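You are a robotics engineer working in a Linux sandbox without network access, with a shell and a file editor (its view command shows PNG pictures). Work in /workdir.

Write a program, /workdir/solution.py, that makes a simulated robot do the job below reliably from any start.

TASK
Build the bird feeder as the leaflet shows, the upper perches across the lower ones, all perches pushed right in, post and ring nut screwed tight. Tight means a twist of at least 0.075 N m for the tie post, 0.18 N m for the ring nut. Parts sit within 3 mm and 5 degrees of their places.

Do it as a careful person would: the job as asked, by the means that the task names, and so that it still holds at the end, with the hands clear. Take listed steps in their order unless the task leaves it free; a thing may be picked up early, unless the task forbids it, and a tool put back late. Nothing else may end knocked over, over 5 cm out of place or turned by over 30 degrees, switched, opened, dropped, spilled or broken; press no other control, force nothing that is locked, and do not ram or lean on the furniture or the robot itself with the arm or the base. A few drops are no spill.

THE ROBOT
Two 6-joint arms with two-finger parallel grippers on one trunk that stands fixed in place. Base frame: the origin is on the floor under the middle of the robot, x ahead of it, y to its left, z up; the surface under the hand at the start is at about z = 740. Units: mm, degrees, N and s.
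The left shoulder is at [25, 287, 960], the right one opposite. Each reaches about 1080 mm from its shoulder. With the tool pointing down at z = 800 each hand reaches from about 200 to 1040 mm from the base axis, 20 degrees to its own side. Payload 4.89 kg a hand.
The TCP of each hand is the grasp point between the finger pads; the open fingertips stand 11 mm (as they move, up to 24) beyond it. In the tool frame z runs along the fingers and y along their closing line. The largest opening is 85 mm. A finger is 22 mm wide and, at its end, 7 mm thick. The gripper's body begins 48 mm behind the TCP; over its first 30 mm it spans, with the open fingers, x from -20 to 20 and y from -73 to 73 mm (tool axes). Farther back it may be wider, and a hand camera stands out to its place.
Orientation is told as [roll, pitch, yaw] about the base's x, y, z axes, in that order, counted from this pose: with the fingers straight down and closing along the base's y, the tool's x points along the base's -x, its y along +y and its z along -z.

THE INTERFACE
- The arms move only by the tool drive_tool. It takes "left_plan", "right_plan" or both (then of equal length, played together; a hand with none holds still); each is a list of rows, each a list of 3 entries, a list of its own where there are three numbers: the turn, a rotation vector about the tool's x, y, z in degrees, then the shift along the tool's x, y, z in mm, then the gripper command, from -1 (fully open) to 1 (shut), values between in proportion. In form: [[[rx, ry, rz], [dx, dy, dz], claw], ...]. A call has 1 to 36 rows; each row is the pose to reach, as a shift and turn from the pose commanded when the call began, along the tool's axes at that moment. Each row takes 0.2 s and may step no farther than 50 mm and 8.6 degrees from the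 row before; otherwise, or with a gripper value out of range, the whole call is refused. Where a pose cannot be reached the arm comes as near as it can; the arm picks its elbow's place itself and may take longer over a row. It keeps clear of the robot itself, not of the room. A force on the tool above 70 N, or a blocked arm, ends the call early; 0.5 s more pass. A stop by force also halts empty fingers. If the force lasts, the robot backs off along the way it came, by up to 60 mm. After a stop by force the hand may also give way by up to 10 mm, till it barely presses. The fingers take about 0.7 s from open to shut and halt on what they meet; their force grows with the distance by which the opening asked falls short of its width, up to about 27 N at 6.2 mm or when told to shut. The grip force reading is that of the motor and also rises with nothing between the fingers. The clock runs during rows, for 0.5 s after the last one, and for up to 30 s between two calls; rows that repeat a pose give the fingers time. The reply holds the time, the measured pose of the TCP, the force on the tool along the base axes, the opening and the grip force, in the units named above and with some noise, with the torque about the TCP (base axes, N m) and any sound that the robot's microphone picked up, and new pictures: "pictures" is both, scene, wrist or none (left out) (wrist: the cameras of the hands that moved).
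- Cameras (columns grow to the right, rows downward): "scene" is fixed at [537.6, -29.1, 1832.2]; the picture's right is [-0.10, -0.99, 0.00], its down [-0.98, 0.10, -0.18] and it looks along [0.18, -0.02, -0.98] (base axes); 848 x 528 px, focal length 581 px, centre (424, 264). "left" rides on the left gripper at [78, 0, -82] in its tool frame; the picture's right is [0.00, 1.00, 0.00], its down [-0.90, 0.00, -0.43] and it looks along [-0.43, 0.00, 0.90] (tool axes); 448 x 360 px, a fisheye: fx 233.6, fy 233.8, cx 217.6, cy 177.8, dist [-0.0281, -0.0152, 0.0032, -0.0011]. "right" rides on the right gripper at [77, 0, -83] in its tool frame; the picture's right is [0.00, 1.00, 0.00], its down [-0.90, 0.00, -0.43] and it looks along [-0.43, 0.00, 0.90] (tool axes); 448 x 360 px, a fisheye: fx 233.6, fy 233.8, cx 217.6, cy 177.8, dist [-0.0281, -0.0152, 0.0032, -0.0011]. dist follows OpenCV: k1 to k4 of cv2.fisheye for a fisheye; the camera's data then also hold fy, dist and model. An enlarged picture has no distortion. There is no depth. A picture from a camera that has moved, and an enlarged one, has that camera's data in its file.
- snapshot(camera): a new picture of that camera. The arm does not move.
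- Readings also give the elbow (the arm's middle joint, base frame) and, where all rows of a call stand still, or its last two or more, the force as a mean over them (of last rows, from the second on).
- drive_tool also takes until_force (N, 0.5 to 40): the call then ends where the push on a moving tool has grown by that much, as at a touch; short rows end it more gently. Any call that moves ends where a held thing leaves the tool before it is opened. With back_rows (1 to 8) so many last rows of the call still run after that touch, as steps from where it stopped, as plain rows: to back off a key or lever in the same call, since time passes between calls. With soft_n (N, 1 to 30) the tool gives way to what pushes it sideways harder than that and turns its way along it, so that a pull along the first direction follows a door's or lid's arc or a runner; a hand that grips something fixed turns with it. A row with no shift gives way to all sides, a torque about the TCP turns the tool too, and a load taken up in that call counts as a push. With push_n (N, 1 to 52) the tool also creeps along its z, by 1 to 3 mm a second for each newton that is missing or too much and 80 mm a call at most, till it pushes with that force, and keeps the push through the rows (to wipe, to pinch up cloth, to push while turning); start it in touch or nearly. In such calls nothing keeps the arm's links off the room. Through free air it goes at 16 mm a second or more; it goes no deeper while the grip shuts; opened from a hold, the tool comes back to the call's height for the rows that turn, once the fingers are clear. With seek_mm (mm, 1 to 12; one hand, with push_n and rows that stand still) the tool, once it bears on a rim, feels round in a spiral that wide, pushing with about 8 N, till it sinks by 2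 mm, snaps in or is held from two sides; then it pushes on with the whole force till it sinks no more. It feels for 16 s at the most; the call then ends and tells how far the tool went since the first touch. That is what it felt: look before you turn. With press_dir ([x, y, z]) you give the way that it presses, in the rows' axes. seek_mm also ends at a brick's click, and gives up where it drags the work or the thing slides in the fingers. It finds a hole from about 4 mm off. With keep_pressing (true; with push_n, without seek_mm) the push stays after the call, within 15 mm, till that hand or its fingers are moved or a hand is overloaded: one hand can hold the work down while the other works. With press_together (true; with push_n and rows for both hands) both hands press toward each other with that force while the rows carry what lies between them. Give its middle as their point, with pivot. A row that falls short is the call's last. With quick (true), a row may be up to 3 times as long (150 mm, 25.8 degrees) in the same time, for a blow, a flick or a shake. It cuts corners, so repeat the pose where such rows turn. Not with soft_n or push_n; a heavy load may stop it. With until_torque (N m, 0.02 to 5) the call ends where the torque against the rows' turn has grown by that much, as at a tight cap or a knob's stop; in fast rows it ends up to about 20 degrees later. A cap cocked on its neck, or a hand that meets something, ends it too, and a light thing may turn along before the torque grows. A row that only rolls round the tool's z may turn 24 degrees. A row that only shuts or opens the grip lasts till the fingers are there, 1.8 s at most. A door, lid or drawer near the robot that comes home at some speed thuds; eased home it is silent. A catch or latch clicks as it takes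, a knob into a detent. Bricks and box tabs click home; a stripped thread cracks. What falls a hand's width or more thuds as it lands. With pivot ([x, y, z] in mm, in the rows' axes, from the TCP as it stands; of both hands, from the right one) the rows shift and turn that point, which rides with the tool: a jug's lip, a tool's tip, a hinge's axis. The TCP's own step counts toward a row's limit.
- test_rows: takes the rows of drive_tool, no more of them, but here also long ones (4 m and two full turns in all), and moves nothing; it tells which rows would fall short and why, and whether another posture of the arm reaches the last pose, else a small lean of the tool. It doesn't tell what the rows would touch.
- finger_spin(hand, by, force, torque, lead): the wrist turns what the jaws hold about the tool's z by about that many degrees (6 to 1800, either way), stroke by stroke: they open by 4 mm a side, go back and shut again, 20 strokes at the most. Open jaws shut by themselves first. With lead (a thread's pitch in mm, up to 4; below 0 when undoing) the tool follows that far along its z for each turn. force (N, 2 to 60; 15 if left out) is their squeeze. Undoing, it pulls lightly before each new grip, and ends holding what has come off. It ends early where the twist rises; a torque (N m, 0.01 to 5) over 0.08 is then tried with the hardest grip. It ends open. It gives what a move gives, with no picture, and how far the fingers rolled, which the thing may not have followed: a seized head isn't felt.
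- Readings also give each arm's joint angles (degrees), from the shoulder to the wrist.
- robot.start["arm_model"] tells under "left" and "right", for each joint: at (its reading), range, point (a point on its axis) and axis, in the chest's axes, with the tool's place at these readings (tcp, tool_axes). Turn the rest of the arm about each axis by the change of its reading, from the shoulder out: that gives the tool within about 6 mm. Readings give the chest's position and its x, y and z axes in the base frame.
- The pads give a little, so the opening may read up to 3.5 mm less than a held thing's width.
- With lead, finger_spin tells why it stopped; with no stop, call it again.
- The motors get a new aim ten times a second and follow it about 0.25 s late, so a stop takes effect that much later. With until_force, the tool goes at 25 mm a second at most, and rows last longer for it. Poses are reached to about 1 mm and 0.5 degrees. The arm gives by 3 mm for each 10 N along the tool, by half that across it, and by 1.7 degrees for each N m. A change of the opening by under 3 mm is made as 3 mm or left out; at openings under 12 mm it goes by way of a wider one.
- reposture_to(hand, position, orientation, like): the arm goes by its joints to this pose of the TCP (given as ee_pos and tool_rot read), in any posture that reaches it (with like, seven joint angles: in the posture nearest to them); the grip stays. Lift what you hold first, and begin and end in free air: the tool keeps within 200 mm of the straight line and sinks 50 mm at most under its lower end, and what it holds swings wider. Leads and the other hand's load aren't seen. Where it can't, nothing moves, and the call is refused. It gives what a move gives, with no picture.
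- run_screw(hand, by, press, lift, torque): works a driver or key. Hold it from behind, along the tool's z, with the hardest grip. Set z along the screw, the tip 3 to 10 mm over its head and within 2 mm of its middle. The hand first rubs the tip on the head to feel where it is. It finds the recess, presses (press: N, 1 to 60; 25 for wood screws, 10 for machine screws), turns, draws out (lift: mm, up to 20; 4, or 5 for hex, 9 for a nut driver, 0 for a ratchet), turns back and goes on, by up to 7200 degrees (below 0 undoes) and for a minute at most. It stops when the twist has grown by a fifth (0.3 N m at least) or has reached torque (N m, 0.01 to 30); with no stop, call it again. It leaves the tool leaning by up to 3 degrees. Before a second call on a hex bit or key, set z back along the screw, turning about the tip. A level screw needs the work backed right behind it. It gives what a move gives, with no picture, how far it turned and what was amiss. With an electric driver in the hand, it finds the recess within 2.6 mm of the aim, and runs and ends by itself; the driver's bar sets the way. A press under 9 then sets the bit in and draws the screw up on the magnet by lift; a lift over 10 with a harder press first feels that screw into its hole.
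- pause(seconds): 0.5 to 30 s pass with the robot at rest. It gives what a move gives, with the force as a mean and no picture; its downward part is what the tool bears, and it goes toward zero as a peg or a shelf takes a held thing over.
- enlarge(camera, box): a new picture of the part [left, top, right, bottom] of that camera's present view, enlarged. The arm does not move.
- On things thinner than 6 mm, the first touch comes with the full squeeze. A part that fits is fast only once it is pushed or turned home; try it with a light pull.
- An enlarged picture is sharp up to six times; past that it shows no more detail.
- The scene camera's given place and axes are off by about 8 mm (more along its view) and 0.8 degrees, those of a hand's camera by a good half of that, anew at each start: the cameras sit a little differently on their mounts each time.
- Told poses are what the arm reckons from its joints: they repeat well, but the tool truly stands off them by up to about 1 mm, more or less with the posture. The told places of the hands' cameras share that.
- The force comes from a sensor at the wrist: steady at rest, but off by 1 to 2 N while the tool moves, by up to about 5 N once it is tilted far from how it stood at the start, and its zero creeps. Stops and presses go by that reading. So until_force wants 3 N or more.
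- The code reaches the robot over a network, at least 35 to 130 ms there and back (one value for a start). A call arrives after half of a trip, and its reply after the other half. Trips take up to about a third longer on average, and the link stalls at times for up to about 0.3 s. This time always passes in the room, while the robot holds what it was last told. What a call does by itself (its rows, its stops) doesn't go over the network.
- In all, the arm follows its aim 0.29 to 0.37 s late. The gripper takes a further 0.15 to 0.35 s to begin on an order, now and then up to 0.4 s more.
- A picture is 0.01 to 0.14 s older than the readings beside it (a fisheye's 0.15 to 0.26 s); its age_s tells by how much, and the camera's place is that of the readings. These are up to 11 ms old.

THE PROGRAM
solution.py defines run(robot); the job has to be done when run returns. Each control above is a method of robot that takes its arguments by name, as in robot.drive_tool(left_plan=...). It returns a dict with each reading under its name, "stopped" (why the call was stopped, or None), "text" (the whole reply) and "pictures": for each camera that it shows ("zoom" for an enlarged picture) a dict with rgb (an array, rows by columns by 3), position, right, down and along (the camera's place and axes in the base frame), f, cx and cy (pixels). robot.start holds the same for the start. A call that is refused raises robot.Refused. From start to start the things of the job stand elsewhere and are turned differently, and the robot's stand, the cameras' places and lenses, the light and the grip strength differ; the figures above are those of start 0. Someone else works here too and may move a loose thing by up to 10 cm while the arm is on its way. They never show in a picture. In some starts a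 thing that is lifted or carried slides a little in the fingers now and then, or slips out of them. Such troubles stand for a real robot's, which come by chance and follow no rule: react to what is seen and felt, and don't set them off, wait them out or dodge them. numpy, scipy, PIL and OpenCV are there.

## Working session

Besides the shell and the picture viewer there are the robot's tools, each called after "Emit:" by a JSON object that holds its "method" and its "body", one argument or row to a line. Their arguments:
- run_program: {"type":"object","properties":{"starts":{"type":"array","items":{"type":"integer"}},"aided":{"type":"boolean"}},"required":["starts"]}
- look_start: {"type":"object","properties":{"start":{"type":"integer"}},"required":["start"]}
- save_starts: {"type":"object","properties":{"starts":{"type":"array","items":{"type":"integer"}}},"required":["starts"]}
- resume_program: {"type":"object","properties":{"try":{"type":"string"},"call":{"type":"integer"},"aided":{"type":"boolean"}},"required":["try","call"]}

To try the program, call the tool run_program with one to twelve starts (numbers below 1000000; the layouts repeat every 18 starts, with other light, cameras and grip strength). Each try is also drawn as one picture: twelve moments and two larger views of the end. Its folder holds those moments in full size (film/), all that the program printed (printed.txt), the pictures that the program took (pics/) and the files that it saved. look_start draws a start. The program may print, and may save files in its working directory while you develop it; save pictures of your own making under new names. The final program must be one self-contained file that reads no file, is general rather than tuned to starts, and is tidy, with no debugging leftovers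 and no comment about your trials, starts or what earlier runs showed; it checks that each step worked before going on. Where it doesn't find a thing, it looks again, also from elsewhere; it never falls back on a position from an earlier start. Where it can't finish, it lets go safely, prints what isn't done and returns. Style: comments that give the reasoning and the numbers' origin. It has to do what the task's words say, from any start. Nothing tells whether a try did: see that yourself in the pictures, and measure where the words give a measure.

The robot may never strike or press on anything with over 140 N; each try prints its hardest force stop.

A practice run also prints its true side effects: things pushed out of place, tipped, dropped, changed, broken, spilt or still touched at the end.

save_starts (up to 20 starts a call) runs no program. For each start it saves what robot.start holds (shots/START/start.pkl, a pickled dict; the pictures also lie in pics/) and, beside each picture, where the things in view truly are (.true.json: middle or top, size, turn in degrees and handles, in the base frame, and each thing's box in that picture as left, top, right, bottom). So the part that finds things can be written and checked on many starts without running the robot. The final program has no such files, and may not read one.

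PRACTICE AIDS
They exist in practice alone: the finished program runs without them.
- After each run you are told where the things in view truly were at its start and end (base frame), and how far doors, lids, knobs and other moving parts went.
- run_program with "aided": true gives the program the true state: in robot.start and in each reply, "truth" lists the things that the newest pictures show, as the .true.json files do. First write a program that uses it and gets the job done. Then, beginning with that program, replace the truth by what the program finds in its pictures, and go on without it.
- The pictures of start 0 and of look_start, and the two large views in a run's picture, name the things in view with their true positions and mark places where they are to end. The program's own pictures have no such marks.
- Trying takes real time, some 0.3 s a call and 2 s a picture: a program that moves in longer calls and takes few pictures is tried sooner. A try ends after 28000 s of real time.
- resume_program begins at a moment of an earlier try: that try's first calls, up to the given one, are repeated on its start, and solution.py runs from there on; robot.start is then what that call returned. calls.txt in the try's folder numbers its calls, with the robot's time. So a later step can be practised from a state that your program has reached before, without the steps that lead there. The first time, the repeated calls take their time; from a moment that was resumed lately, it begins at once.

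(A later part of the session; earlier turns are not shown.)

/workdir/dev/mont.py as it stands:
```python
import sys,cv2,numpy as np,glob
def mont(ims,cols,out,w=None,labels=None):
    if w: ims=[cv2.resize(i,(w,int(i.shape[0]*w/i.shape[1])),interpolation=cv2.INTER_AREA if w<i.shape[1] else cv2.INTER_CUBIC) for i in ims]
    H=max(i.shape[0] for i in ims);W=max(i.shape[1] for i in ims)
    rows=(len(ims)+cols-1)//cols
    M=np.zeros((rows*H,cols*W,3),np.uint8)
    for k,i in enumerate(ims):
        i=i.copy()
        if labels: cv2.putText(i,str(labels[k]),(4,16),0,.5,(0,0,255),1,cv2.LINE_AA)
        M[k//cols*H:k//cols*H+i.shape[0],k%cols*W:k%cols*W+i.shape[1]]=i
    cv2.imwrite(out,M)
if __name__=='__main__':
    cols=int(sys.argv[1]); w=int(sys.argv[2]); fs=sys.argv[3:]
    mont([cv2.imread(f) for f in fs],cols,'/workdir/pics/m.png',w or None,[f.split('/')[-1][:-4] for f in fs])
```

View /workdir/pics/m.png

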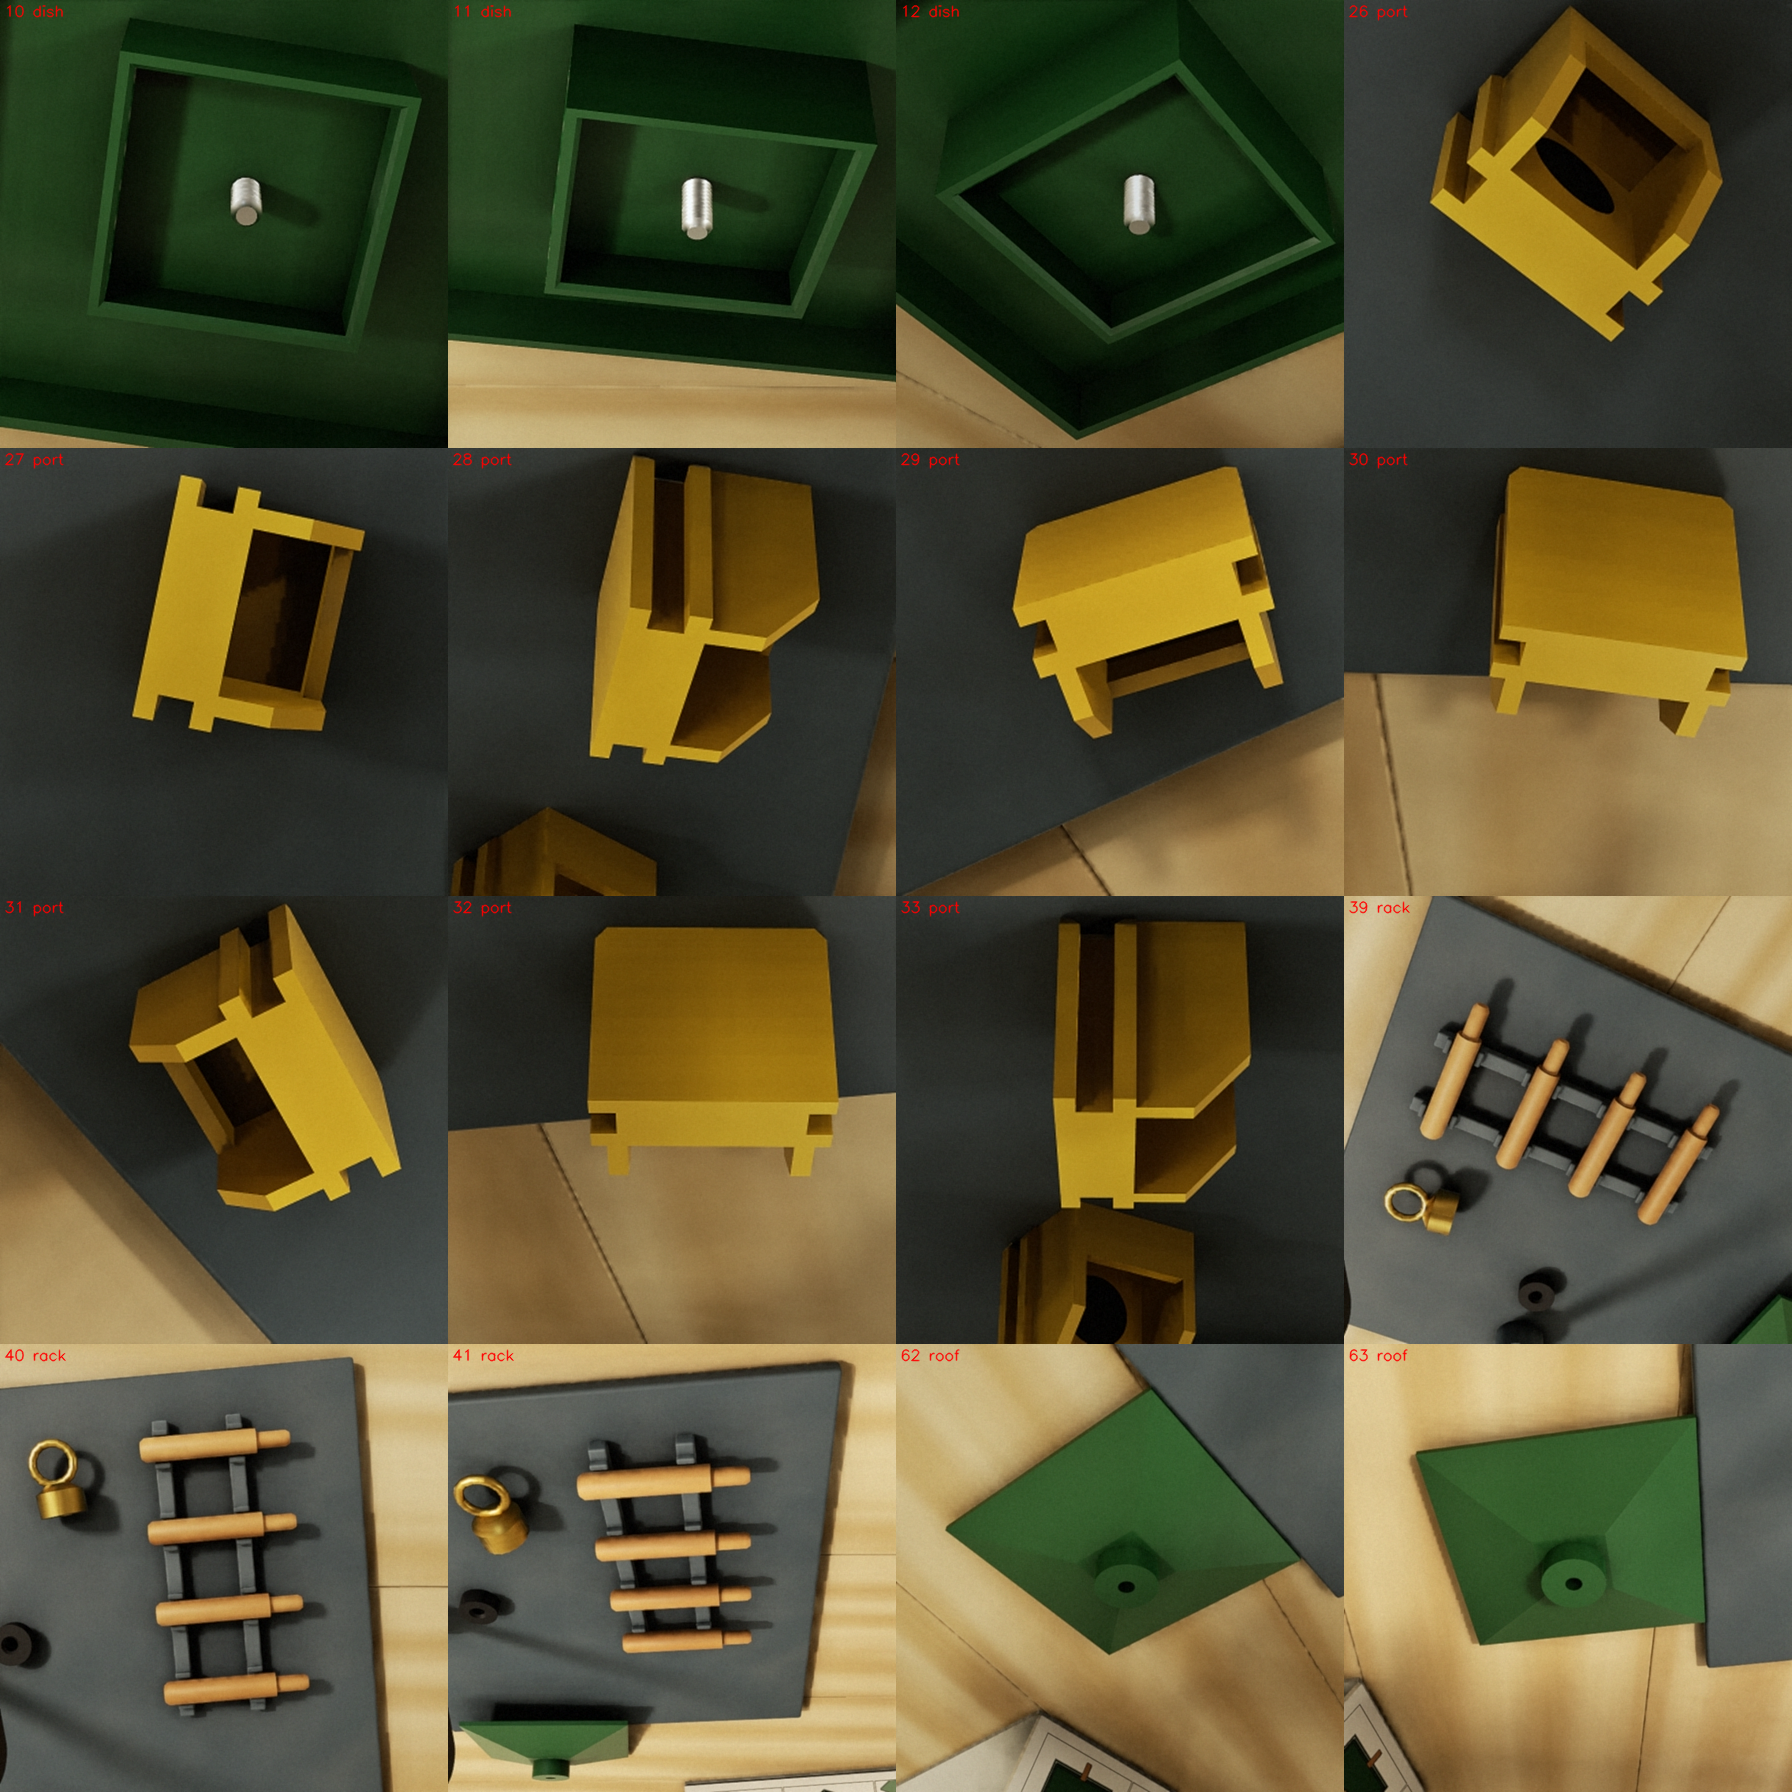

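```bash
cd /workdir; cat > dev/bright.py <<'EOF'
import sys,pickle,numpy as np,cv2
from mont import mont
L=pickle.load(open(sys.argv[1]+'/log.pkl','rb'))
ids=[int(a) for a in sys.argv[5:]]
g=float(sys.argv[4])
mont([((L[i]['pic']['rgb'][:,:,::-1]/255.)**g*255*1.2).clip(0,255).astype(np.uint8) for i in ids],int(sys.argv[2]),'/workdir/pics/m.png',int(sys.argv[3]) or None,ids)
EOF
python3 dev/bright.py runs/005_start0 2 800 0.5 20 22 23 25
```

```text
(no output)
```

View /workdir/pics/m.png

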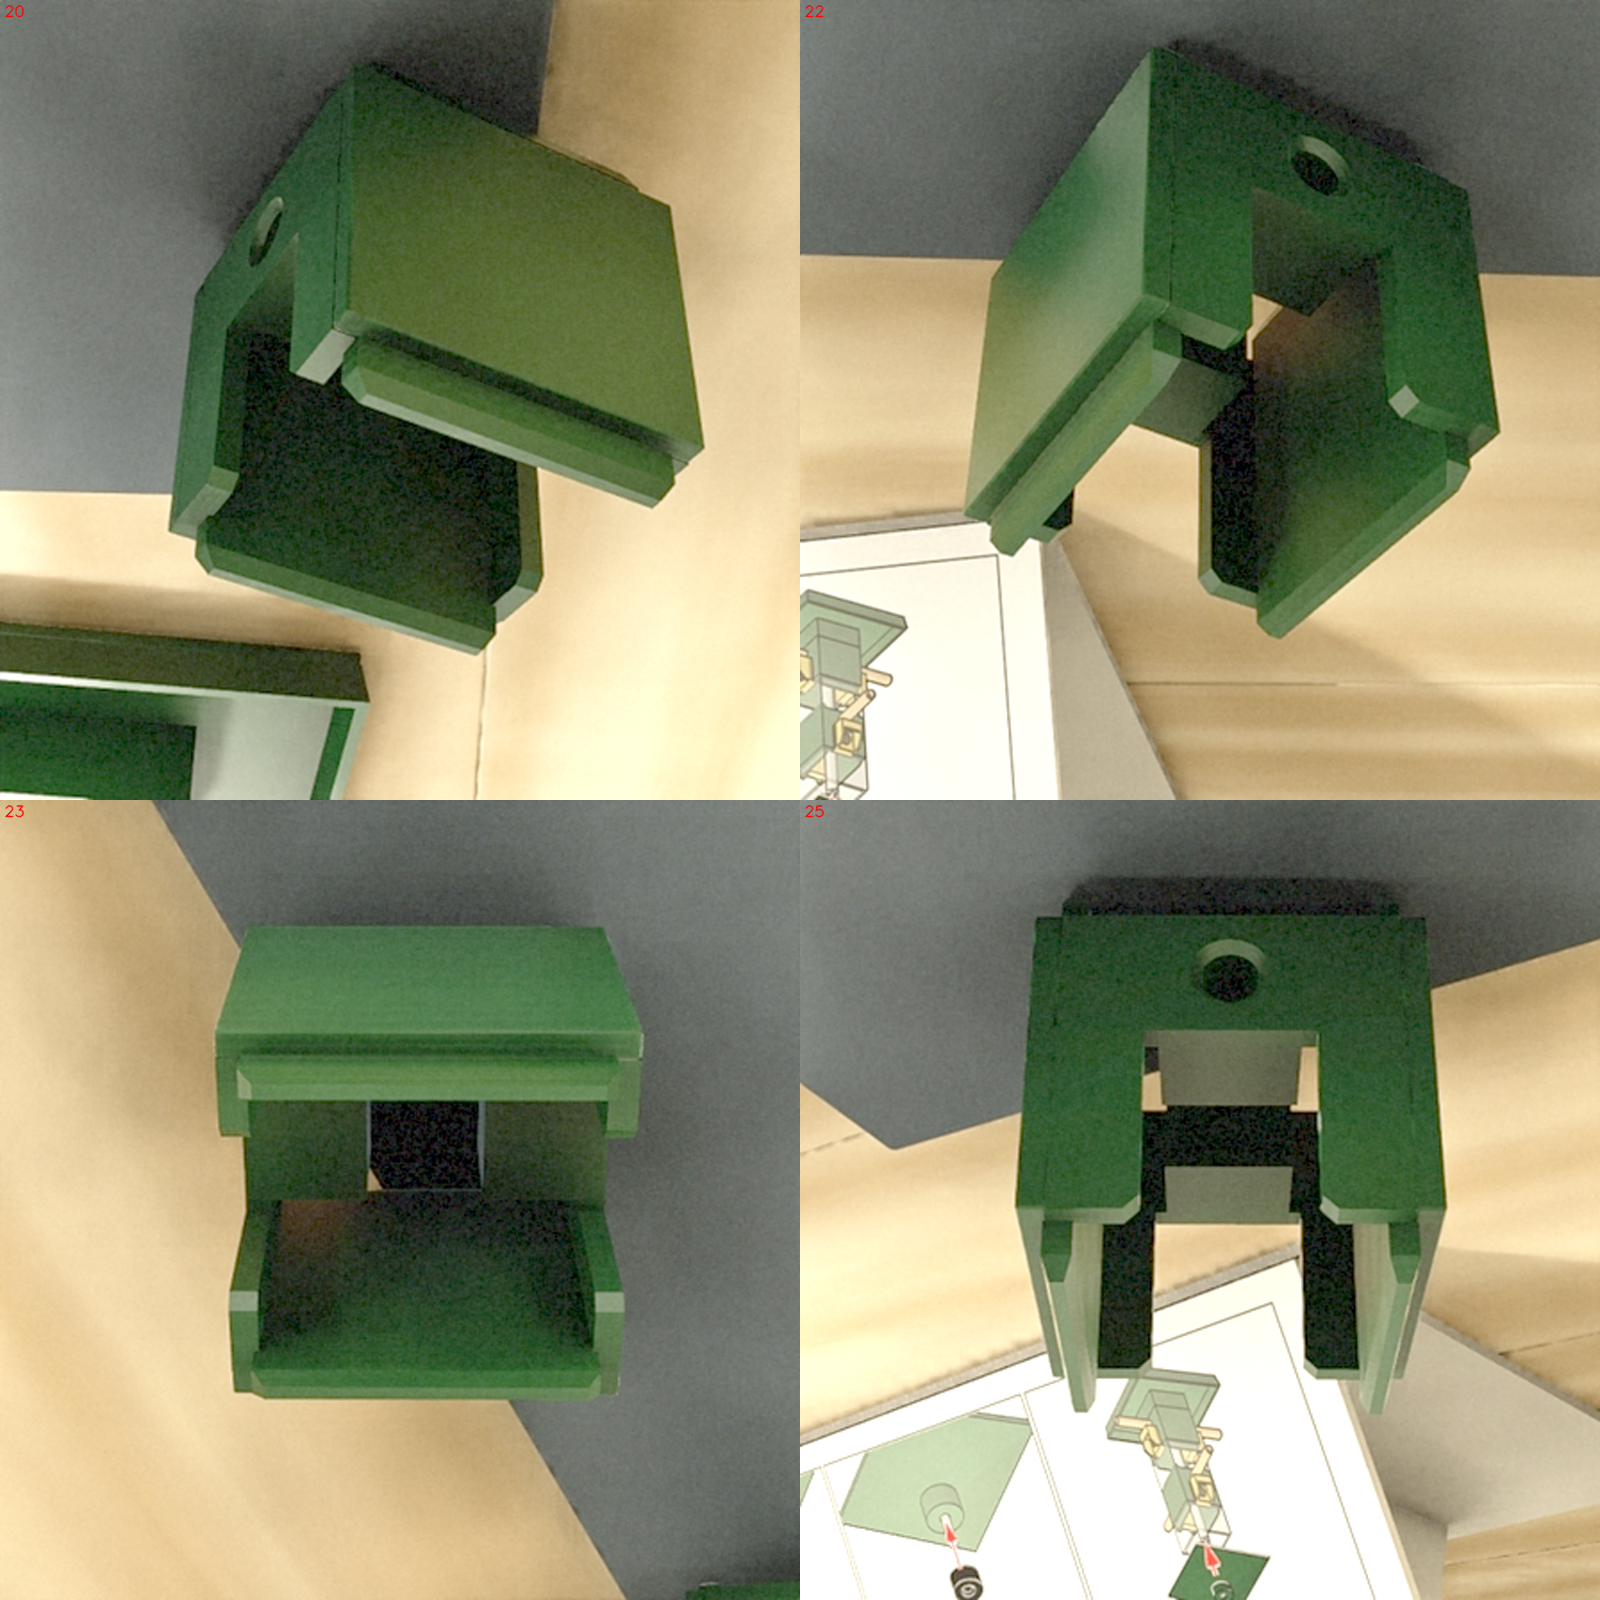

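```bash
cd /workdir; cat > dev/core0.py <<'EOF'
import itertools
import cv2
import numpy as np
from scipy.spatial import ConvexHull
from scipy.spatial.transform import Rotation

X, Y, Z = np.eye(3)
def pose(R=np.eye(3), p=(0, 0, 0)):
    T = np.eye(4); T[:3, :3], T[:3, 3] = R, p
    return T
def rot(v): return cv2.Rodrigues(np.radians(np.asarray(v, float)))[0]
def rotvec(R): return Rotation.from_matrix(R).as_rotvec(degrees=True)
def inv(T): return pose(T[:3, :3].T, -T[:3, :3].T @ T[:3, 3])
def apply(T, pts): return np.asarray(pts, float) @ T[:3, :3].T + T[:3, 3]
def unit(v): return v / np.maximum(np.linalg.norm(v, axis=-1, keepdims=True), 1e-9)
def nudge(T, d): return pose(rot(d[3:]) @ T[:3, :3], T[:3, 3] + d[:3])

def block(xs, ys, zs): return np.array(list(itertools.product(xs, ys, zs)), float)
def prism(outline, axis, ends):
    return np.array([np.insert(np.array(p, float), axis, e) for p in outline for e in ends])
def mirrored(solids, axis):
    flip = np.ones(3); flip[axis] = -1
    return solids + [s * flip for s in solids]
def four_sides(solids): return [s @ rot(Z * a).T for a in (0, 90, 180, 270) for s in solids]
def ring(centre, axis, radius, n):
    u = np.roll(axis, 1); v = np.cross(axis, u)
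    a = (np.arange(n)[:, None] + .5) * 2 * np.pi / n
    return centre + radius * (np.cos(a) * u + np.sin(a) * v), np.cos(a) * v - np.sin(a) * u

class Shape:
    def __init__(self, solids=(), drums=(), circles=(), hoops=(), step=1.5, clear=False):
        self.clear = clear
        self.solids = list(solids)
        samples = []
        def add(points, tangents, radius=0.0):
            samples.append(np.c_[points, np.broadcast_to(tangents, points.shape), np.full(len(points), radius)])
        circles = list(circles)
        for axis, radius, a, b in drums:
            self.solids.append(np.vstack([ring(axis * e, axis, radius, 16)[0] for e in (a, b)]))
            line = np.linspace(a, b, int((b - a) / step) + 3)[1:-1, None] * axis
            add(line, axis, radius); add(line, axis, -radius)
        for centre, axis, radius in circles:
            add(*ring(centre, axis, radius, max(16, int(6.3 * radius / step))))
        for centre, axis, radius, wire in hoops:
            points, tangents = ring(centre, axis, radius, 48)
            add(points, tangents, wire); add(points, tangents, -wire)
            for k in range(0, 48, 6):
                self.solids.append(np.vstack([p + .9 * wire * np.array([axis, -axis, unit(p - centre), unit(centre - p)]) for p in points[[k - 6, k - 3, k]]]))
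        faces = []
        for s in self.solids:
            eq = ConvexHull(s).equations
            faces.append(eq[np.sort(np.unique(eq.round(4), axis=0, return_index=True)[1])])
        self.planes = np.vstack(faces)
        self.first = np.cumsum([0] + [len(f) for f in faces[:-1]])
        for s, f in zip(solids, faces):
            on = np.abs(s @ f[:, :3].T + f[:, 3]) < 2e-3
            for i, j in itertools.combinations(range(len(s)), 2):
                length = np.linalg.norm(s[j] - s[i])
                if (on[i] & on[j]).sum() >= 2 and length > step:
                    n = int(length / step + .37)
                    points = s[i] + (np.arange(n)[:, None] + .5) / n * (s[j] - s[i])
                    t = (s[j] - s[i]) / length
                    u = f[on[i] & on[j]][0, :3]
                    a = np.radians(np.arange(7, 360, 15))[:, None]
                    probe = points[:, None] + .1 * (np.cos(a) * u + np.sin(a) * np.cross(t, u))
                    filled = (self.distance(probe.reshape(-1, 3)) < 0).reshape(n, -1).sum(1)
                    add(points[(filled != 12) & (filled < 23)], t)
        s = np.vstack(samples)
        s = s[np.sort(np.unique(np.c_[s[:, :3], np.abs(s[:, 3:6]), s[:, 6]].round(1), axis=0, return_index=True)[1])]
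        self.points, self.tangents, self.radii = s[:, :3], s[:, 3:6], s[:, 6]
        self.corners = np.vstack(self.solids)

    def distance(self, points):
        return np.maximum.reduceat(points @ self.planes[:, :3].T + self.planes[:, 3], self.first, axis=1).min(1)

    def hides(self, points, eye, inset=0.12):
        start = points @ self.planes[:, :3].T + self.planes[:, 3] + inset
        slope = (eye - points) @ self.planes[:, :3].T + 1e-9
        t = -start / slope
        enter = np.maximum.reduceat(np.where(slope < 0, t, 0), self.first, axis=1)
        leave = np.minimum.reduceat(np.where(slope > 0, t, 1), self.first, axis=1)
        return (np.maximum(enter, 0) < np.minimum(leave, 1)).any(1)

    def outline(self, eye):
        points = self.points + self.radii[:, None] * unit(np.cross(self.tangents, self.points - eye))
        seen = np.arange(len(points)) if self.clear else np.nonzero(~self.hides(points, eye))[0]
        return points[seen], self.tangents[seen], seen

def sample(image, xy):
    xy = np.ascontiguousarray(xy, np.float32)
    return cv2.remap(image, xy, None, cv2.INTER_LINEAR)

class Picture:
    def __init__(self, data, mount=np.eye(4)):
        self.rgb = data['rgb']
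        self.told = pose(Rotation.from_matrix(np.c_[data['right'], data['down'], data['along']]).as_matrix(), data['position'])
        self.pose = self.told @ mount
        self.f, self.centre = data['f'], np.array([data['cx'], data['cy']]) - .5
        self.size = np.array(self.rgb.shape[1::-1])
        tone = cv2.GaussianBlur(np.sqrt(self.rgb.astype(np.float32) + 10), (0, 0), .9)
        self.gx, self.gy = (cv2.Sobel(tone, cv2.CV_32F, *d, scale=1 / 8) for d in ((1, 0), (0, 1)))
        self.noise = float(np.median(np.sqrt((self.gx ** 2 + self.gy ** 2).sum(2))))
    def project(self, points):
        c = apply(inv(self.pose), points)
        return c[..., :2] / np.maximum(c[..., 2:], 1) * self.f + self.centre
    def edges(self, shape, T, blockers=()):
        eye = self.pose[:3, 3]
        points, tangents, idx = shape.outline(apply(inv(T), eye))
        points, tangents = apply(T, points), tangents @ T[:3, :3].T
        xy = self.project(points)
        normals = np.cross(tangents, unit(points - eye))
        keep = (xy > 3).all(1) & (xy < self.size - 4).all(1) & (np.linalg.norm(normals, axis=1) > .25)
        for other, at in blockers:
            keep[keep] = ~other.hides(apply(inv(at), points[keep]), apply(inv(at), eye))
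        return points[keep], xy[keep], unit(normals[keep]), idx[keep]
    def measure(self, shape, T, reach, blockers=()):
        points, xy, normals, idx = self.edges(shape, T, blockers)
        across = normals @ self.pose[:3, :2]
        length = np.linalg.norm(across, axis=1, keepdims=True)
        across /= length
        lever = normals * self.f / ((points - self.pose[:3, 3]) @ self.pose[:3, 2:3]) / length
        steps = np.arange(-reach - 1, reach + 2)
        along = across[:, ::-1] * [1, -1]
        line = xy[:, None] + steps[:, None] * across[:, None]
        gx, gy = (sum(sample(g, line + k * along[:, None]) for k in (-2, 0, 2)) / 3 for g in (self.gx, self.gy))
        nx, ny = across.T[:, :, None, None]
        power = np.linalg.norm(gx * nx + gy * ny, axis=2)
        clean = np.maximum(power - np.linalg.norm(gx * ny - gy * nx, axis=2) - self.noise, 0)[:, 1:-1]
        a, b, c = power[:, :-2], power[:, 1:-1], power[:, 2:]
        offset = steps[1:-1] + .5 * (a - c) / np.minimum(a - 2 * b + c, -1e-6)
        strength = clean / (clean + 3 * self.noise) * ((b >= a) & (b > c))
        best = np.argmax(strength * np.exp(-(offset / reach) ** 2), axis=1)[:, None]
        strength = np.take_along_axis(strength, best, 1)[:, 0]
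        offset = np.where(strength > 0, np.take_along_axis(offset, best, 1)[:, 0], 0)
        return points, lever, offset, strength, idx
EOF
cat > dev/shapes0.py <<'EOF'
from core0 import *
def dish(h=67,w=3,rim=16,fl=4,so=28,st=28,si=26,sc=1.2,sw=3,sf=4,sr=3,sz=15):
    walls=four_sides([block((h-w,h),(-h,h),(0,rim)), np.array([(x,s*x,z) for x,z in [(so,0),(so,st),(si,st),(so-sw,st-sc),(so-sw,0)] for s in(-1,1)])])
    return Shape(walls+[block((-h,h),(-h,h),(0,fl))],drums=[(Z,sr,sf,sz)],circles=[(Z*(sz+1),Z,sr-.8)],step=2.5)
def tube(h=28,w=3,H=40):
    return Shape(four_sides([block((h-w,h),(-h,h),(0,H))]),step=1.5,clear=True)
def port(x0=-12,x1=-9.5,x2=-5,x3=-2.5,x4=12,fw=15,cw=12,bw=12,ci=9.3,top=14,bot=-14,cx=5.5,cz=5,lz=-6,lx=9.5,fl=-11.5,ch=1.5,dr=6.5,dz=2,fw2=15):
    fl_=lambda fw:[(-fw+ch,bot),(fw-ch,bot),(fw,bot+ch),(fw,top),(-fw,top),(-fw,bot+ch)]
    s=[prism(fl_(fw),0,(x0,x1)),prism(fl_(fw2),0,(x2,x3)),block((x1,x2),(-bw,bw),(bot,top)),block((x3,x4),(-cw,cw),(bot,fl)),block((lx,x4),(-cw,cw),(bot,lz))]
    s+=mirrored([prism([(x3,bot),(x4,bot),(x4,cz),(cx,top),(x3,top)],1,(ci,cw))],1)
    return Shape(s,circles=[(np.array([x3,0,dz]),X,dr)],step=1.)
def collar(h=28,hy=28,z0=7,z1=57,top=64,bot=0,pw=25,lo=24.6,li=21.5,lx=24.6,sw=24,sy=12.3,sz=29,sc=2,bx=8,by=10,hz=18,hr=5.5,hi=4,hd=1.5,lc=1.5):
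    lip=np.vstack([block((-lx,lx),(li,lo),(bot+lc,top-lc)),block((-lx+lc,lx-lc),(li,lo-lc),(bot,top))])
    s=mirrored([block((-h,h),(lo,hy),(z0,z1)),lip],1)
    s+=mirrored(mirrored([prism([(sy,z0),(hy,z0),(hy,z1),(sy+sc,z1),(sy,z1-sc)],0,(sw,h))],1)+[block((sw,h),(-sy,sy),(z0,sz)),block((bx,sw),(-by,by),(z0,sz))],0)
    return Shape(s,circles=[(np.array([k*h,0,hz]),X,hr) for k in(-1,1)],step=1.5)
EOF
cat > dev/off.py <<'EOF'
import sys,pickle,inspect
sys.path.insert(0,'/workdir/dev')
from core0 import *
import shapes0
from mont import mont
from scipy.spatial import cKDTree
np.set_printoptions(precision=2,suppress=True,linewidth=200)
def draw(p,items,scale=2,g=.6):
    im=((p.rgb[:,:,::-1]/255.)**g*255).astype(np.uint8)
    im=cv2.resize(im,None,fx=scale,fy=scale,interpolation=cv2.INTER_CUBIC)
    for sh,T,*bl in items:
        for x,y in p.edges(sh,T,*bl)[1]:
            cv2.circle(im,(int(((x+.5)*scale-.5)*16),int(((y+.5)*scale-.5)*16)),14,(0,0,255),-1,cv2.LINE_AA,4)
    return im
def jac(P,lever,c): return np.c_[lever,np.radians(np.cross(P-c,lever))]
def fit(p,sh,T,reaches=(16,16,10,10,6,4,3,2,2),prior=None,blockers=()):
    for r in reaches:
        P,l,o,s,_=p.measure(sh,T,r,blockers)
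        J=jac(P,l,T[:3,3]); d=np.zeros(6)
        for it in range(4):
            w=s/(1+((o-J@d)/(r*.3))**2)**2
            d=np.linalg.solve(J.T@(J*w[:,None])+np.diag(prior if prior is not None else [.1]*6),J.T@(w*o))
        T=nudge(T,d)
    return T,float(np.mean(s*np.exp(-o**2)))
def shapefit(fn,par,free,pics,Ts,iters=(4,3,3,2,2,2),view_sigma=(1,1,1,.3,.3,.3),blockers=None):
    """each view has its own pose, tied to the start values by a prior"""
    par=dict(par); T0=[T.copy() for T in Ts]; Ts=list(Ts); n=len(free); m=len(pics); p0=np.array([par[k] for k in free])
    for r in iters:
        sh=fn(**par); D=[]
        for k in free:
            s2=fn(**{**par,k:par[k]+.004})
            f=lambda s:np.c_[s.points,s.radii,np.abs(s.tangents)]
            dist,j=cKDTree(f(s2)).query(f(sh))
            D.append(np.where(dist[:,None]<.02,np.c_[s2.points[j]-sh.points,s2.radii[j]-sh.radii]/.004,0))
        D=np.array(D).reshape(n,len(sh.points),4); Js=[];O=[];S=[]
        for v,(p,T) in enumerate(zip(pics,Ts)):
            P,l,o,s,idx=p.measure(sh,T,r,blockers[v] if blockers else ())
            J=np.zeros((len(o),n+6*m)); J[:,n+6*v:n+6*v+6]=jac(P,l,T[:3,3])
            side=unit(np.cross(sh.tangents[idx]@T[:3,:3].T,P-p.pose[:3,3]))
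            J[:,:n]=np.einsum('knj,nj->nk',D[:,idx,:3],l@T[:3,:3])+D[:,idx,3].T*(side*l).sum(1)[:,None]
            Js.append(J);O.append(o);S.append(s)
        J=np.vstack(Js);o=np.concatenate(O);s=np.concatenate(S)
        pr=np.r_[np.full(n,3.),np.tile(1/np.array(view_sigma)**2,m)]
        cur=np.r_[np.array([par[k] for k in free])-p0,np.concatenate([np.r_[T[:3,3]-A[:3,3],rotvec(T[:3,:3]@A[:3,:3].T)] for T,A in zip(Ts,T0)])]
        d=np.zeros(J.shape[1])
        for it in range(5):
            w=s**2/(1+((o-J@d)/(r*.3))**2)**2
            H=J.T@(J*w[:,None])+np.diag(pr)
            d=np.linalg.solve(H,J.T@(w*o)-pr*cur)
        for i,k in enumerate(free): par[k]+=d[i]
        Ts=[nudge(T,d[n+6*v:n+6*v+6]) for v,T in enumerate(Ts)]
    sd=np.sqrt(np.diag(np.linalg.inv(H)))
    print(' '.join(f'{k}={par[k]:.2f}({sd[i]:.2f})' for i,k in enumerate(free)),'score',np.mean(s*np.exp(-o**2)))
    return par,Ts
def defaults(fn): return {k:float(v.default) for k,v in inspect.signature(fn).parameters.items()}
def calib(pics,sh,T,mount=np.eye(4),reaches=(14,14,10,8,6,4,3,2,2)):
    for r in reaches:
        Js=[];O=[];S=[]
        for p in pics:
            p.pose=p.told@mount
            P,l,o,s,_=p.measure(sh,T,r)
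            C=inv(p.pose)
            Js.append(np.c_[jac(P,l,T[:3,3]),-jac(apply(C,P),l@C[:3,:3].T,0)]);O.append(o);S.append(s)
        J=np.vstack(Js);o=np.concatenate(O);s=np.concatenate(S);d=np.zeros(12)
        for it in range(4):
            w=s/(1+((o-J@d)/(r*.3))**2)**2
            d=np.linalg.solve(J.T@(J*w[:,None])+np.eye(12)*.1,J.T@(w*o))
        T=nudge(T,d[:6]); mount=mount@nudge(np.eye(4),d[6:])
    for p in pics: p.pose=p.told@mount
    return T,mount
def p6(T): return np.r_[T[:3,3],rotvec(T[:3,:3])]
EOF
cat > dev/o1.py <<'EOF'
from off import *
L=pickle.load(open('/workdir/runs/005_start0/log.pkl','rb'))
sh=shapes0.dish(); print(len(sh.points))
T0=pose(rot(Z*-9),[792,3,740])
pics=[Picture(L[i]['pic']) for i in range(4,13)]
Ts=[]
for p in pics:
    best=max((fit(p,sh,nudge(T0,np.r_[a,b,0,0,0,0]),prior=[.1,.1,.1,30,30,30]) for a in(-4,0,4) for b in (-4,0,4)),key=lambda t:t[1])
    print(p6(best[0]),best[1],p.noise); Ts.append(best[0])
par=defaults(shapes0.dish)
par,Ts=shapefit(shapes0.dish,par,[k for k in par if k not in('h','st')],pics,Ts,iters=(8,6,4,3,2,2),view_sigma=(5,5,5,1,1,1))
sh=shapes0.dish(**par)
mont([draw(p,[(sh,T)]) for p,T in list(zip(pics,Ts))[3:9]],3,'/workdir/pics/m.png',640)
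for T in Ts: print(p6(T))
EOF
cd dev; time python3 o1.py
```

```text
1022
[798.23   9.81 735.04   1.76  -1.18  -8.63] 0.43444013275660387 0.09796396642923355
[794.73   7.15 729.79   0.64   0.04  -9.07] 0.4372363113533572 0.10393841564655304
[786.58   6.6  737.88   0.38   0.39  -9.25] 0.4504237923566321 0.09975678473711014
[787.09   6.57 732.96   0.37   1.38  -9.11] 0.4324723811400181 0.10607317090034485
[788.29   3.68 729.95  -0.01   0.61  -9.07] 0.40669507564240814 0.1068824753165245
[795.83   3.75 735.76   0.52   0.84  -9.07] 0.20952831166498118 0.08930718898773193
[782.4    6.84 744.9   -0.28   1.92  -9.37] 0.2625414056466149 0.09278554469347
[808.32   3.36 732.97   0.31  -0.06  -8.97] 0.20361241593519055 0.092412069439888
[785.24  -0.45 737.08  -0.79   0.41  -9.45] 0.19600217638204814 0.09761492908000946
w=3.08(0.04) rim=16.58(0.08) fl=4.00(0.58) so=28.00(0.04) si=25.96(0.05) sc=1.16(0.09) sw=3.07(0.05) sf=4.00(0.58) sr=3.36(0.10) sz=14.70(0.25) score 0.3782909087980827
[798.26   9.81 734.6    1.87  -1.14  -8.56]
[794.99   6.96 729.03   0.6    0.09  -9.1 ]
[786.49   6.6  737.53   0.3    0.4   -9.25]
[786.53   6.67 732.89   0.26   1.46  -9.16]
[788.38   3.94 729.26  -0.13   0.55  -9.13]
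[796.07   3.64 735.74   0.69   0.23  -9.02]
[782.22   6.92 744.94  -0.12   2.17  -9.38]
[808.16   3.28 733.13   0.3    0.33  -9.01]
[784.82  -1.1  737.83  -1.55   0.51  -9.36]
real	0m5.816s
user	0m6.013s
sys	0m0.259s
```

View /workdir/pics/m.png

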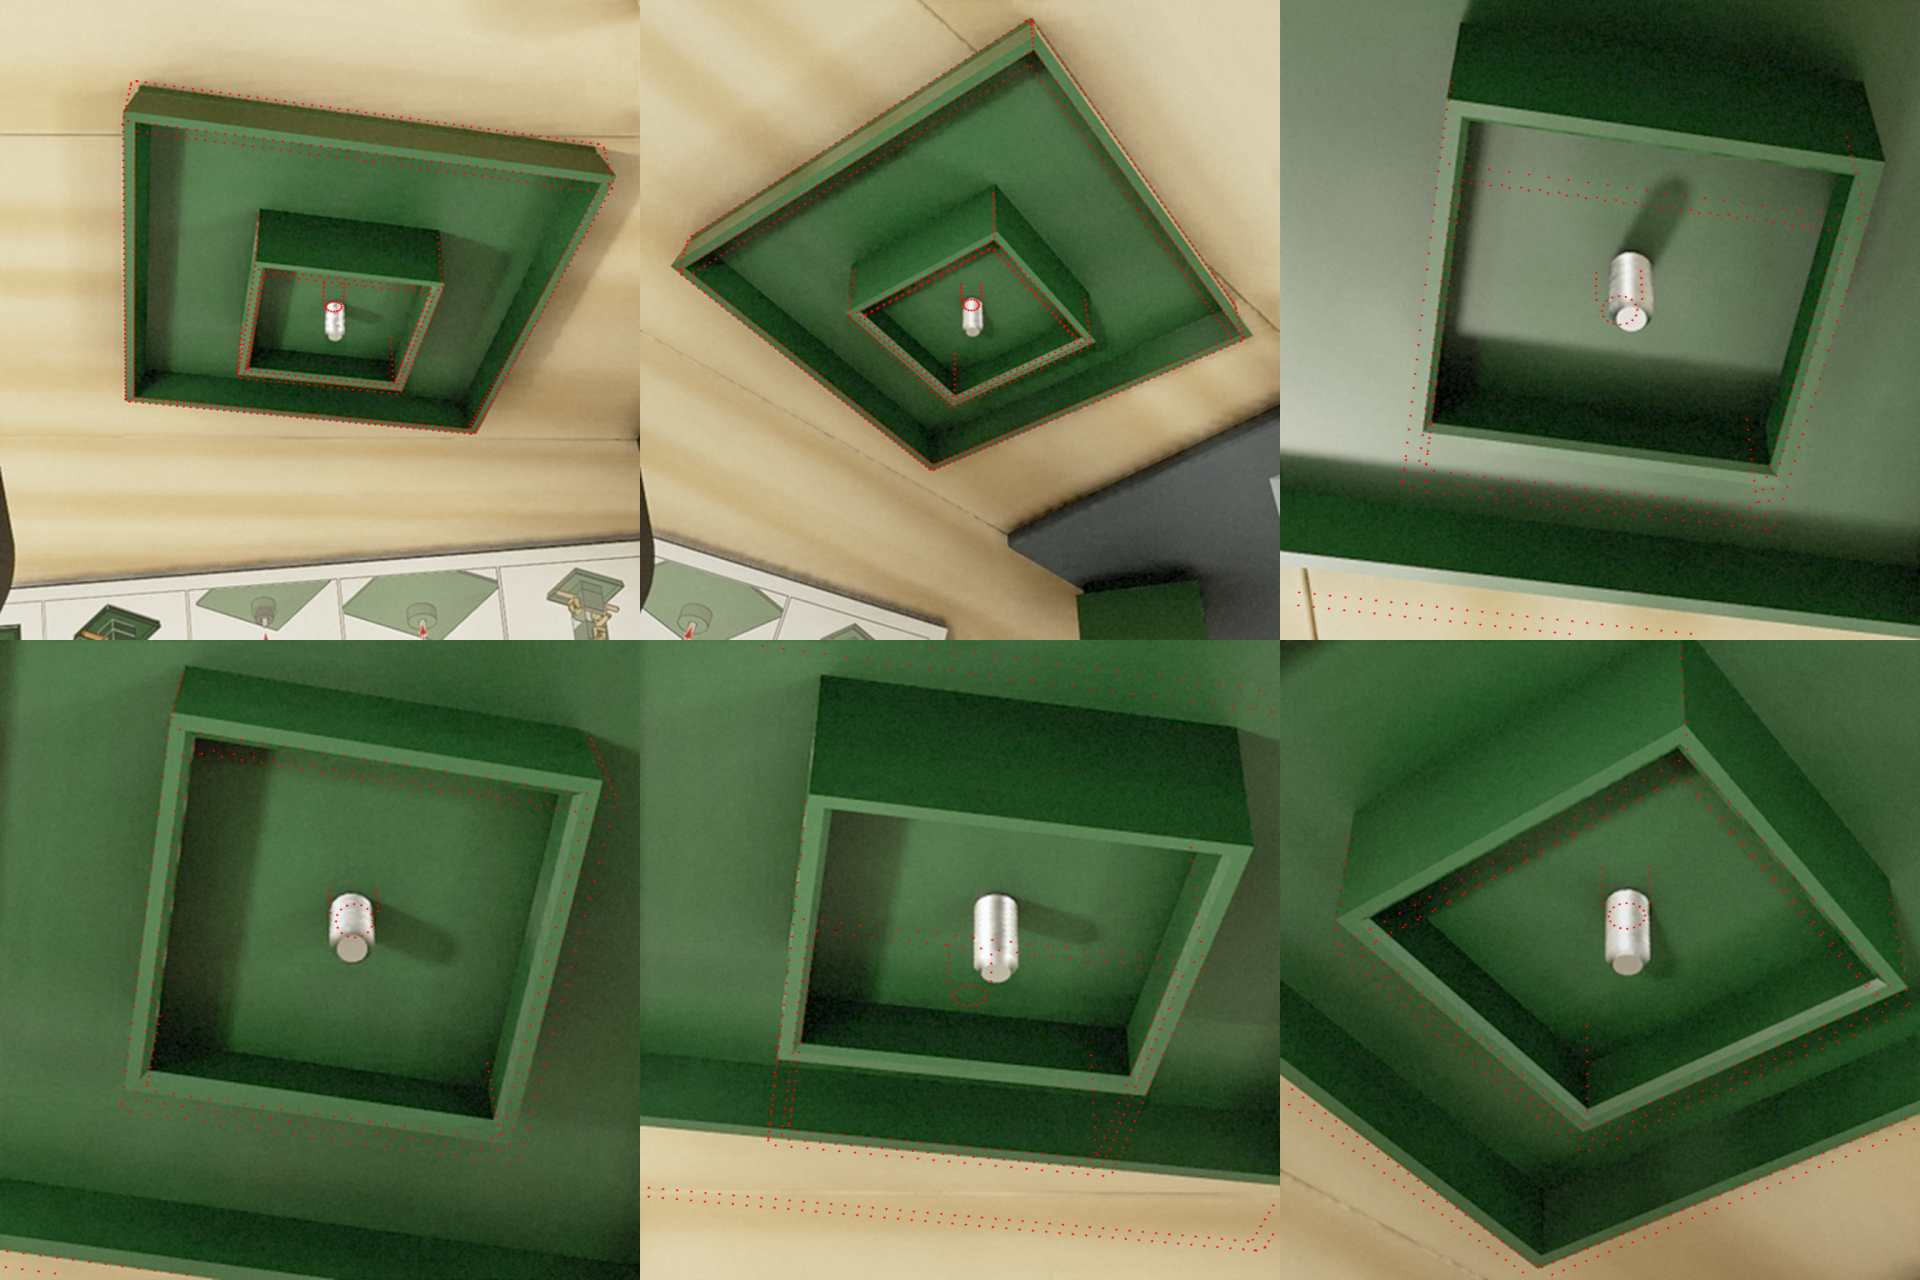

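```bash
cd /workdir; cat >> dev/core0.py <<'EOF'
    def ray_to_height(self, xy, z):
        ray = np.r_[(xy - self.centre) / self.f, 1] @ self.pose[:3, :3].T
        return self.pose[:3, 3] + ray * (z - self.pose[2, 3]) / ray[2]
    def edge_maps(self, cell):
        self._maps = getattr(self, '_maps', {})
        if cell not in self._maps:
            maps = []
            for a in np.arange(8) * np.pi / 8:
                c, s = np.float32(np.cos(a)), np.float32(np.sin(a))
                clean = np.maximum(np.linalg.norm(self.gx * c + self.gy * s, axis=2) - 1.5 * np.linalg.norm(self.gx * s - self.gy * c, axis=2) - self.noise, 0)
                clean = cv2.dilate(cv2.blur(clean / (clean + 3 * self.noise), (3, 3)), np.ones((cell | 1, cell | 1)))
                m = cv2.blur(clean, (cell, cell))[cell // 2::cell, cell // 2::cell]
                maps.append(m - .7 * cv2.blur(m, (9, 9)))
            self._maps[cell] = np.array(maps)
        return self._maps[cell]
    def search(self, shape, poses, radius, grain=1.0, blockers=()):
        scale = self.f / apply(inv(self.pose), poses[0][:3, 3])[2]
        cell = max(1, round(grain * scale)); n = int(radius * scale / cell) + 1
        windows = np.lib.stride_tricks.sliding_window_view(np.pad(self.edge_maps(cell), ((0, 0), (n, n), (n, n))), (2 * n + 1,) * 2, (1, 2))
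        found = []
        for T in poses:
            _, xy, normals, _ = self.edges(shape, T, blockers)
            if len(xy) < 10: continue
            across = normals @ self.pose[:3, :2]
            k = np.round(np.arctan2(across[:, 1], across[:, 0]) / np.pi * 8).astype(int) % 8
            u, v = np.minimum((xy + .5) // cell, np.array(windows.shape[2:0:-1]) - 1).astype(int).T
            votes = windows[k, v, u].mean(0)
            dv, du = np.unravel_index(votes.argmax(), votes.shape)
            found.append((float(votes.max()), pose(T[:3, :3], self.ray_to_height(self.project(T[:3, 3]) + (np.array([du, dv]) - n) * cell, T[2, 3]))))
        return sorted(found, key=lambda f: -f[0])
EOF
cat >> dev/off.py <<'EOF'
def grab(p,sh,T0,radius=15,yaws=(-3,0,3),prior=[.1,.1,.1,3,3,3],depths=(-6,0,6),blockers=()):
    ray=unit(T0[:3,3]-p.pose[:3,3])
    c=p.search(sh,[nudge(T0,np.r_[ray*d,0,0,a]) for a in yaws for d in depths],radius,blockers=blockers)
    return max((fit(p,sh,T,reaches=(7,6,4,3,2,2),prior=prior,blockers=blockers) for s,T in c[:4]),key=lambda t:t[1])
def handeye(sets,mount=np.eye(4)):
    """sets: list of (pics, per-view object poses found with p.pose)"""
    from scipy.optimize import least_squares
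    rel=[[inv(p.pose)@T for p,T in zip(*s)] for s in sets]
    def res(x):
        M=nudge(np.eye(4),x[:6]); r=[x[:3]/20,x[3:6]/3]
        for k,(s,rl) in enumerate(zip(sets,rel)):
            O=nudge(s[1][0],x[6+6*k:12+6*k])
            for p,C in zip(s[0],rl):
                E=p6(inv(O)@p.told@M@C); r+=[E[:3],E[3:]*2]
        return np.concatenate(r)
    o=least_squares(res,np.zeros(6+6*len(sets)),loss='soft_l1',f_scale=.5)
    print('mount',o.x[:6]); print(o.fun[6:].reshape(-1,6))
    return nudge(np.eye(4),o.x[:6]),[nudge(s[1][0],o.x[6+6*k:12+6*k]) for k,s in enumerate(sets)]
EOF
cat > dev/o2.py <<'EOF'
from off import *
L=pickle.load(open('/workdir/runs/005_start0/log.pkl','rb'))
sets=[];ims=[]
for fn,T0,ids,fixed in [(shapes0.tube,pose(rot(Z*-2),[754,194,749]),range(13,20),['h']),(shapes0.port,pose(rot(Z*79),[700,375,763]),range(26,34),['x0','top','fw'])]:
    sh=fn()
    pics=[Picture(L[i]['pic']) for i in ids]
    Ts=[]
    for p in pics:
        T,s=grab(p,sh,T0); print(p6(T),s); Ts.append(T)
    par=defaults(fn)
    par,Ts=shapefit(fn,par,[k for k in par if k not in fixed],pics,Ts,iters=(8,6,4,3,2,2),view_sigma=(5,5,5,2,2,2))
    sh=fn(**par); sets.append((pics,Ts))
    ims+=[draw(p,[(sh,T)]) for p,T in zip(pics,Ts)]
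M,O=handeye(sets)
print([p6(o) for o in O])
pickle.dump(M,open('M0L.pkl','wb'))
mont(ims[5:14],3,'/workdir/pics/m.png',600)
EOF
cd dev; time python3 o2.py
```

```text
[760.61 211.61 752.07   0.61  -0.19  -1.94] 0.3484914351060127
[753.63 204.44 747.64   0.54  -0.    -2.01] 0.6445130656975032
[746.02 197.5  751.37   0.26   0.4   -2.13] 0.6761931688658094
[736.91 199.01 751.68   0.11   0.81  -2.03] 0.38151897780600513
[746.94 187.38 747.85  -0.33   0.51  -2.  ] 0.6757242662925099
[750.15 175.79 751.36  -0.74   0.23  -1.96] 0.3765505863515166
[760.12 183.8  747.8   -0.64  -0.17  -2.  ] 0.6649954781481501
w=3.06(0.01) H=40.22(0.06) score 0.5414576420455802
[698.87 385.71 765.38  -2.38   0.76  79.1 ] 0.3057512297648973
[690.36 379.24 761.16   0.5    0.38  78.57] 0.4242132841421807
[688.22 378.78 761.67  -1.09  -1.67  79.06] 0.39380967519931603
[692.57 367.99 762.81   0.11   0.13  78.57] 0.42018368298059344
[696.69 359.87 763.22   0.09   1.74  79.9 ] 0.30980367821156574
[706.74 365.4  765.06  -0.77   0.09  78.51] 0.4075891046341156
[693.68 361.18 761.65  -0.44   1.11  78.98] 0.37046175329509057
[687.96 381.23 759.61  -0.71  -1.07  78.92] 0.4213691842956518
x1=-9.40(0.02) x2=-4.93(0.02) x3=-2.12(0.02) x4=11.82(0.03) cw=13.01(0.02) bw=11.72(0.02) ci=10.41(0.02) bot=-13.54(0.05) cx=4.82(0.04) cz=6.38(0.05) lz=-3.56(0.08) lx=9.23(0.03) fl=-11.47(0.57) ch=1.73(0.08) dr=6.93(0.07) dz=0.00(0.12) fw2=15.00(0.02) score 0.7042168553728402
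mount [-2.46  6.64  4.6  -0.47 -0.42 -0.06]
[[  1.     8.54   7.58   0.03  -0.02   0.15]
 [ -0.26  -0.14  -0.92  -0.18   0.03   0.04]
 [  0.12  -0.58  -0.28  -0.16  -0.16   0.08]
 [ -8.87   0.77   7.2   -0.07   0.29  -0.22]
 [  0.62   0.18  -0.69   0.16  -0.29   0.05]
 [ -0.46  -8.64   6.93  -0.     0.04  -0.08]
 [  0.12  -0.07  -0.72   0.27   0.09   0.05]
 [ -0.2    0.09   0.15   0.01   0.06   0.01]
 [  0.24   0.98 -18.4   -0.08  -1.21  -0.16]
 [  0.07  -0.29   0.17  -0.05   0.02   0.01]
 [ -0.43  -0.01   0.13  -0.11   0.11  -0.07]
 [  0.31  -0.04  -0.18   0.01   0.25   0.05]
 [  0.03  -0.13   0.12   0.07  -0.05   0.1 ]
 [  0.18   0.08   0.13   0.09   0.23   0.17]
 [ -0.27  -0.19   0.    -0.01  -0.09  -0.1 ]]
[array([755.14, 193.7 , 747.92,  -0.07,  -0.01,  -2.16]), array([700.72, 374.81, 761.21,  -0.03,   0.01,  78.58])]
real	0m7.581s
user	0m6.946s
sys	0m0.410s
```

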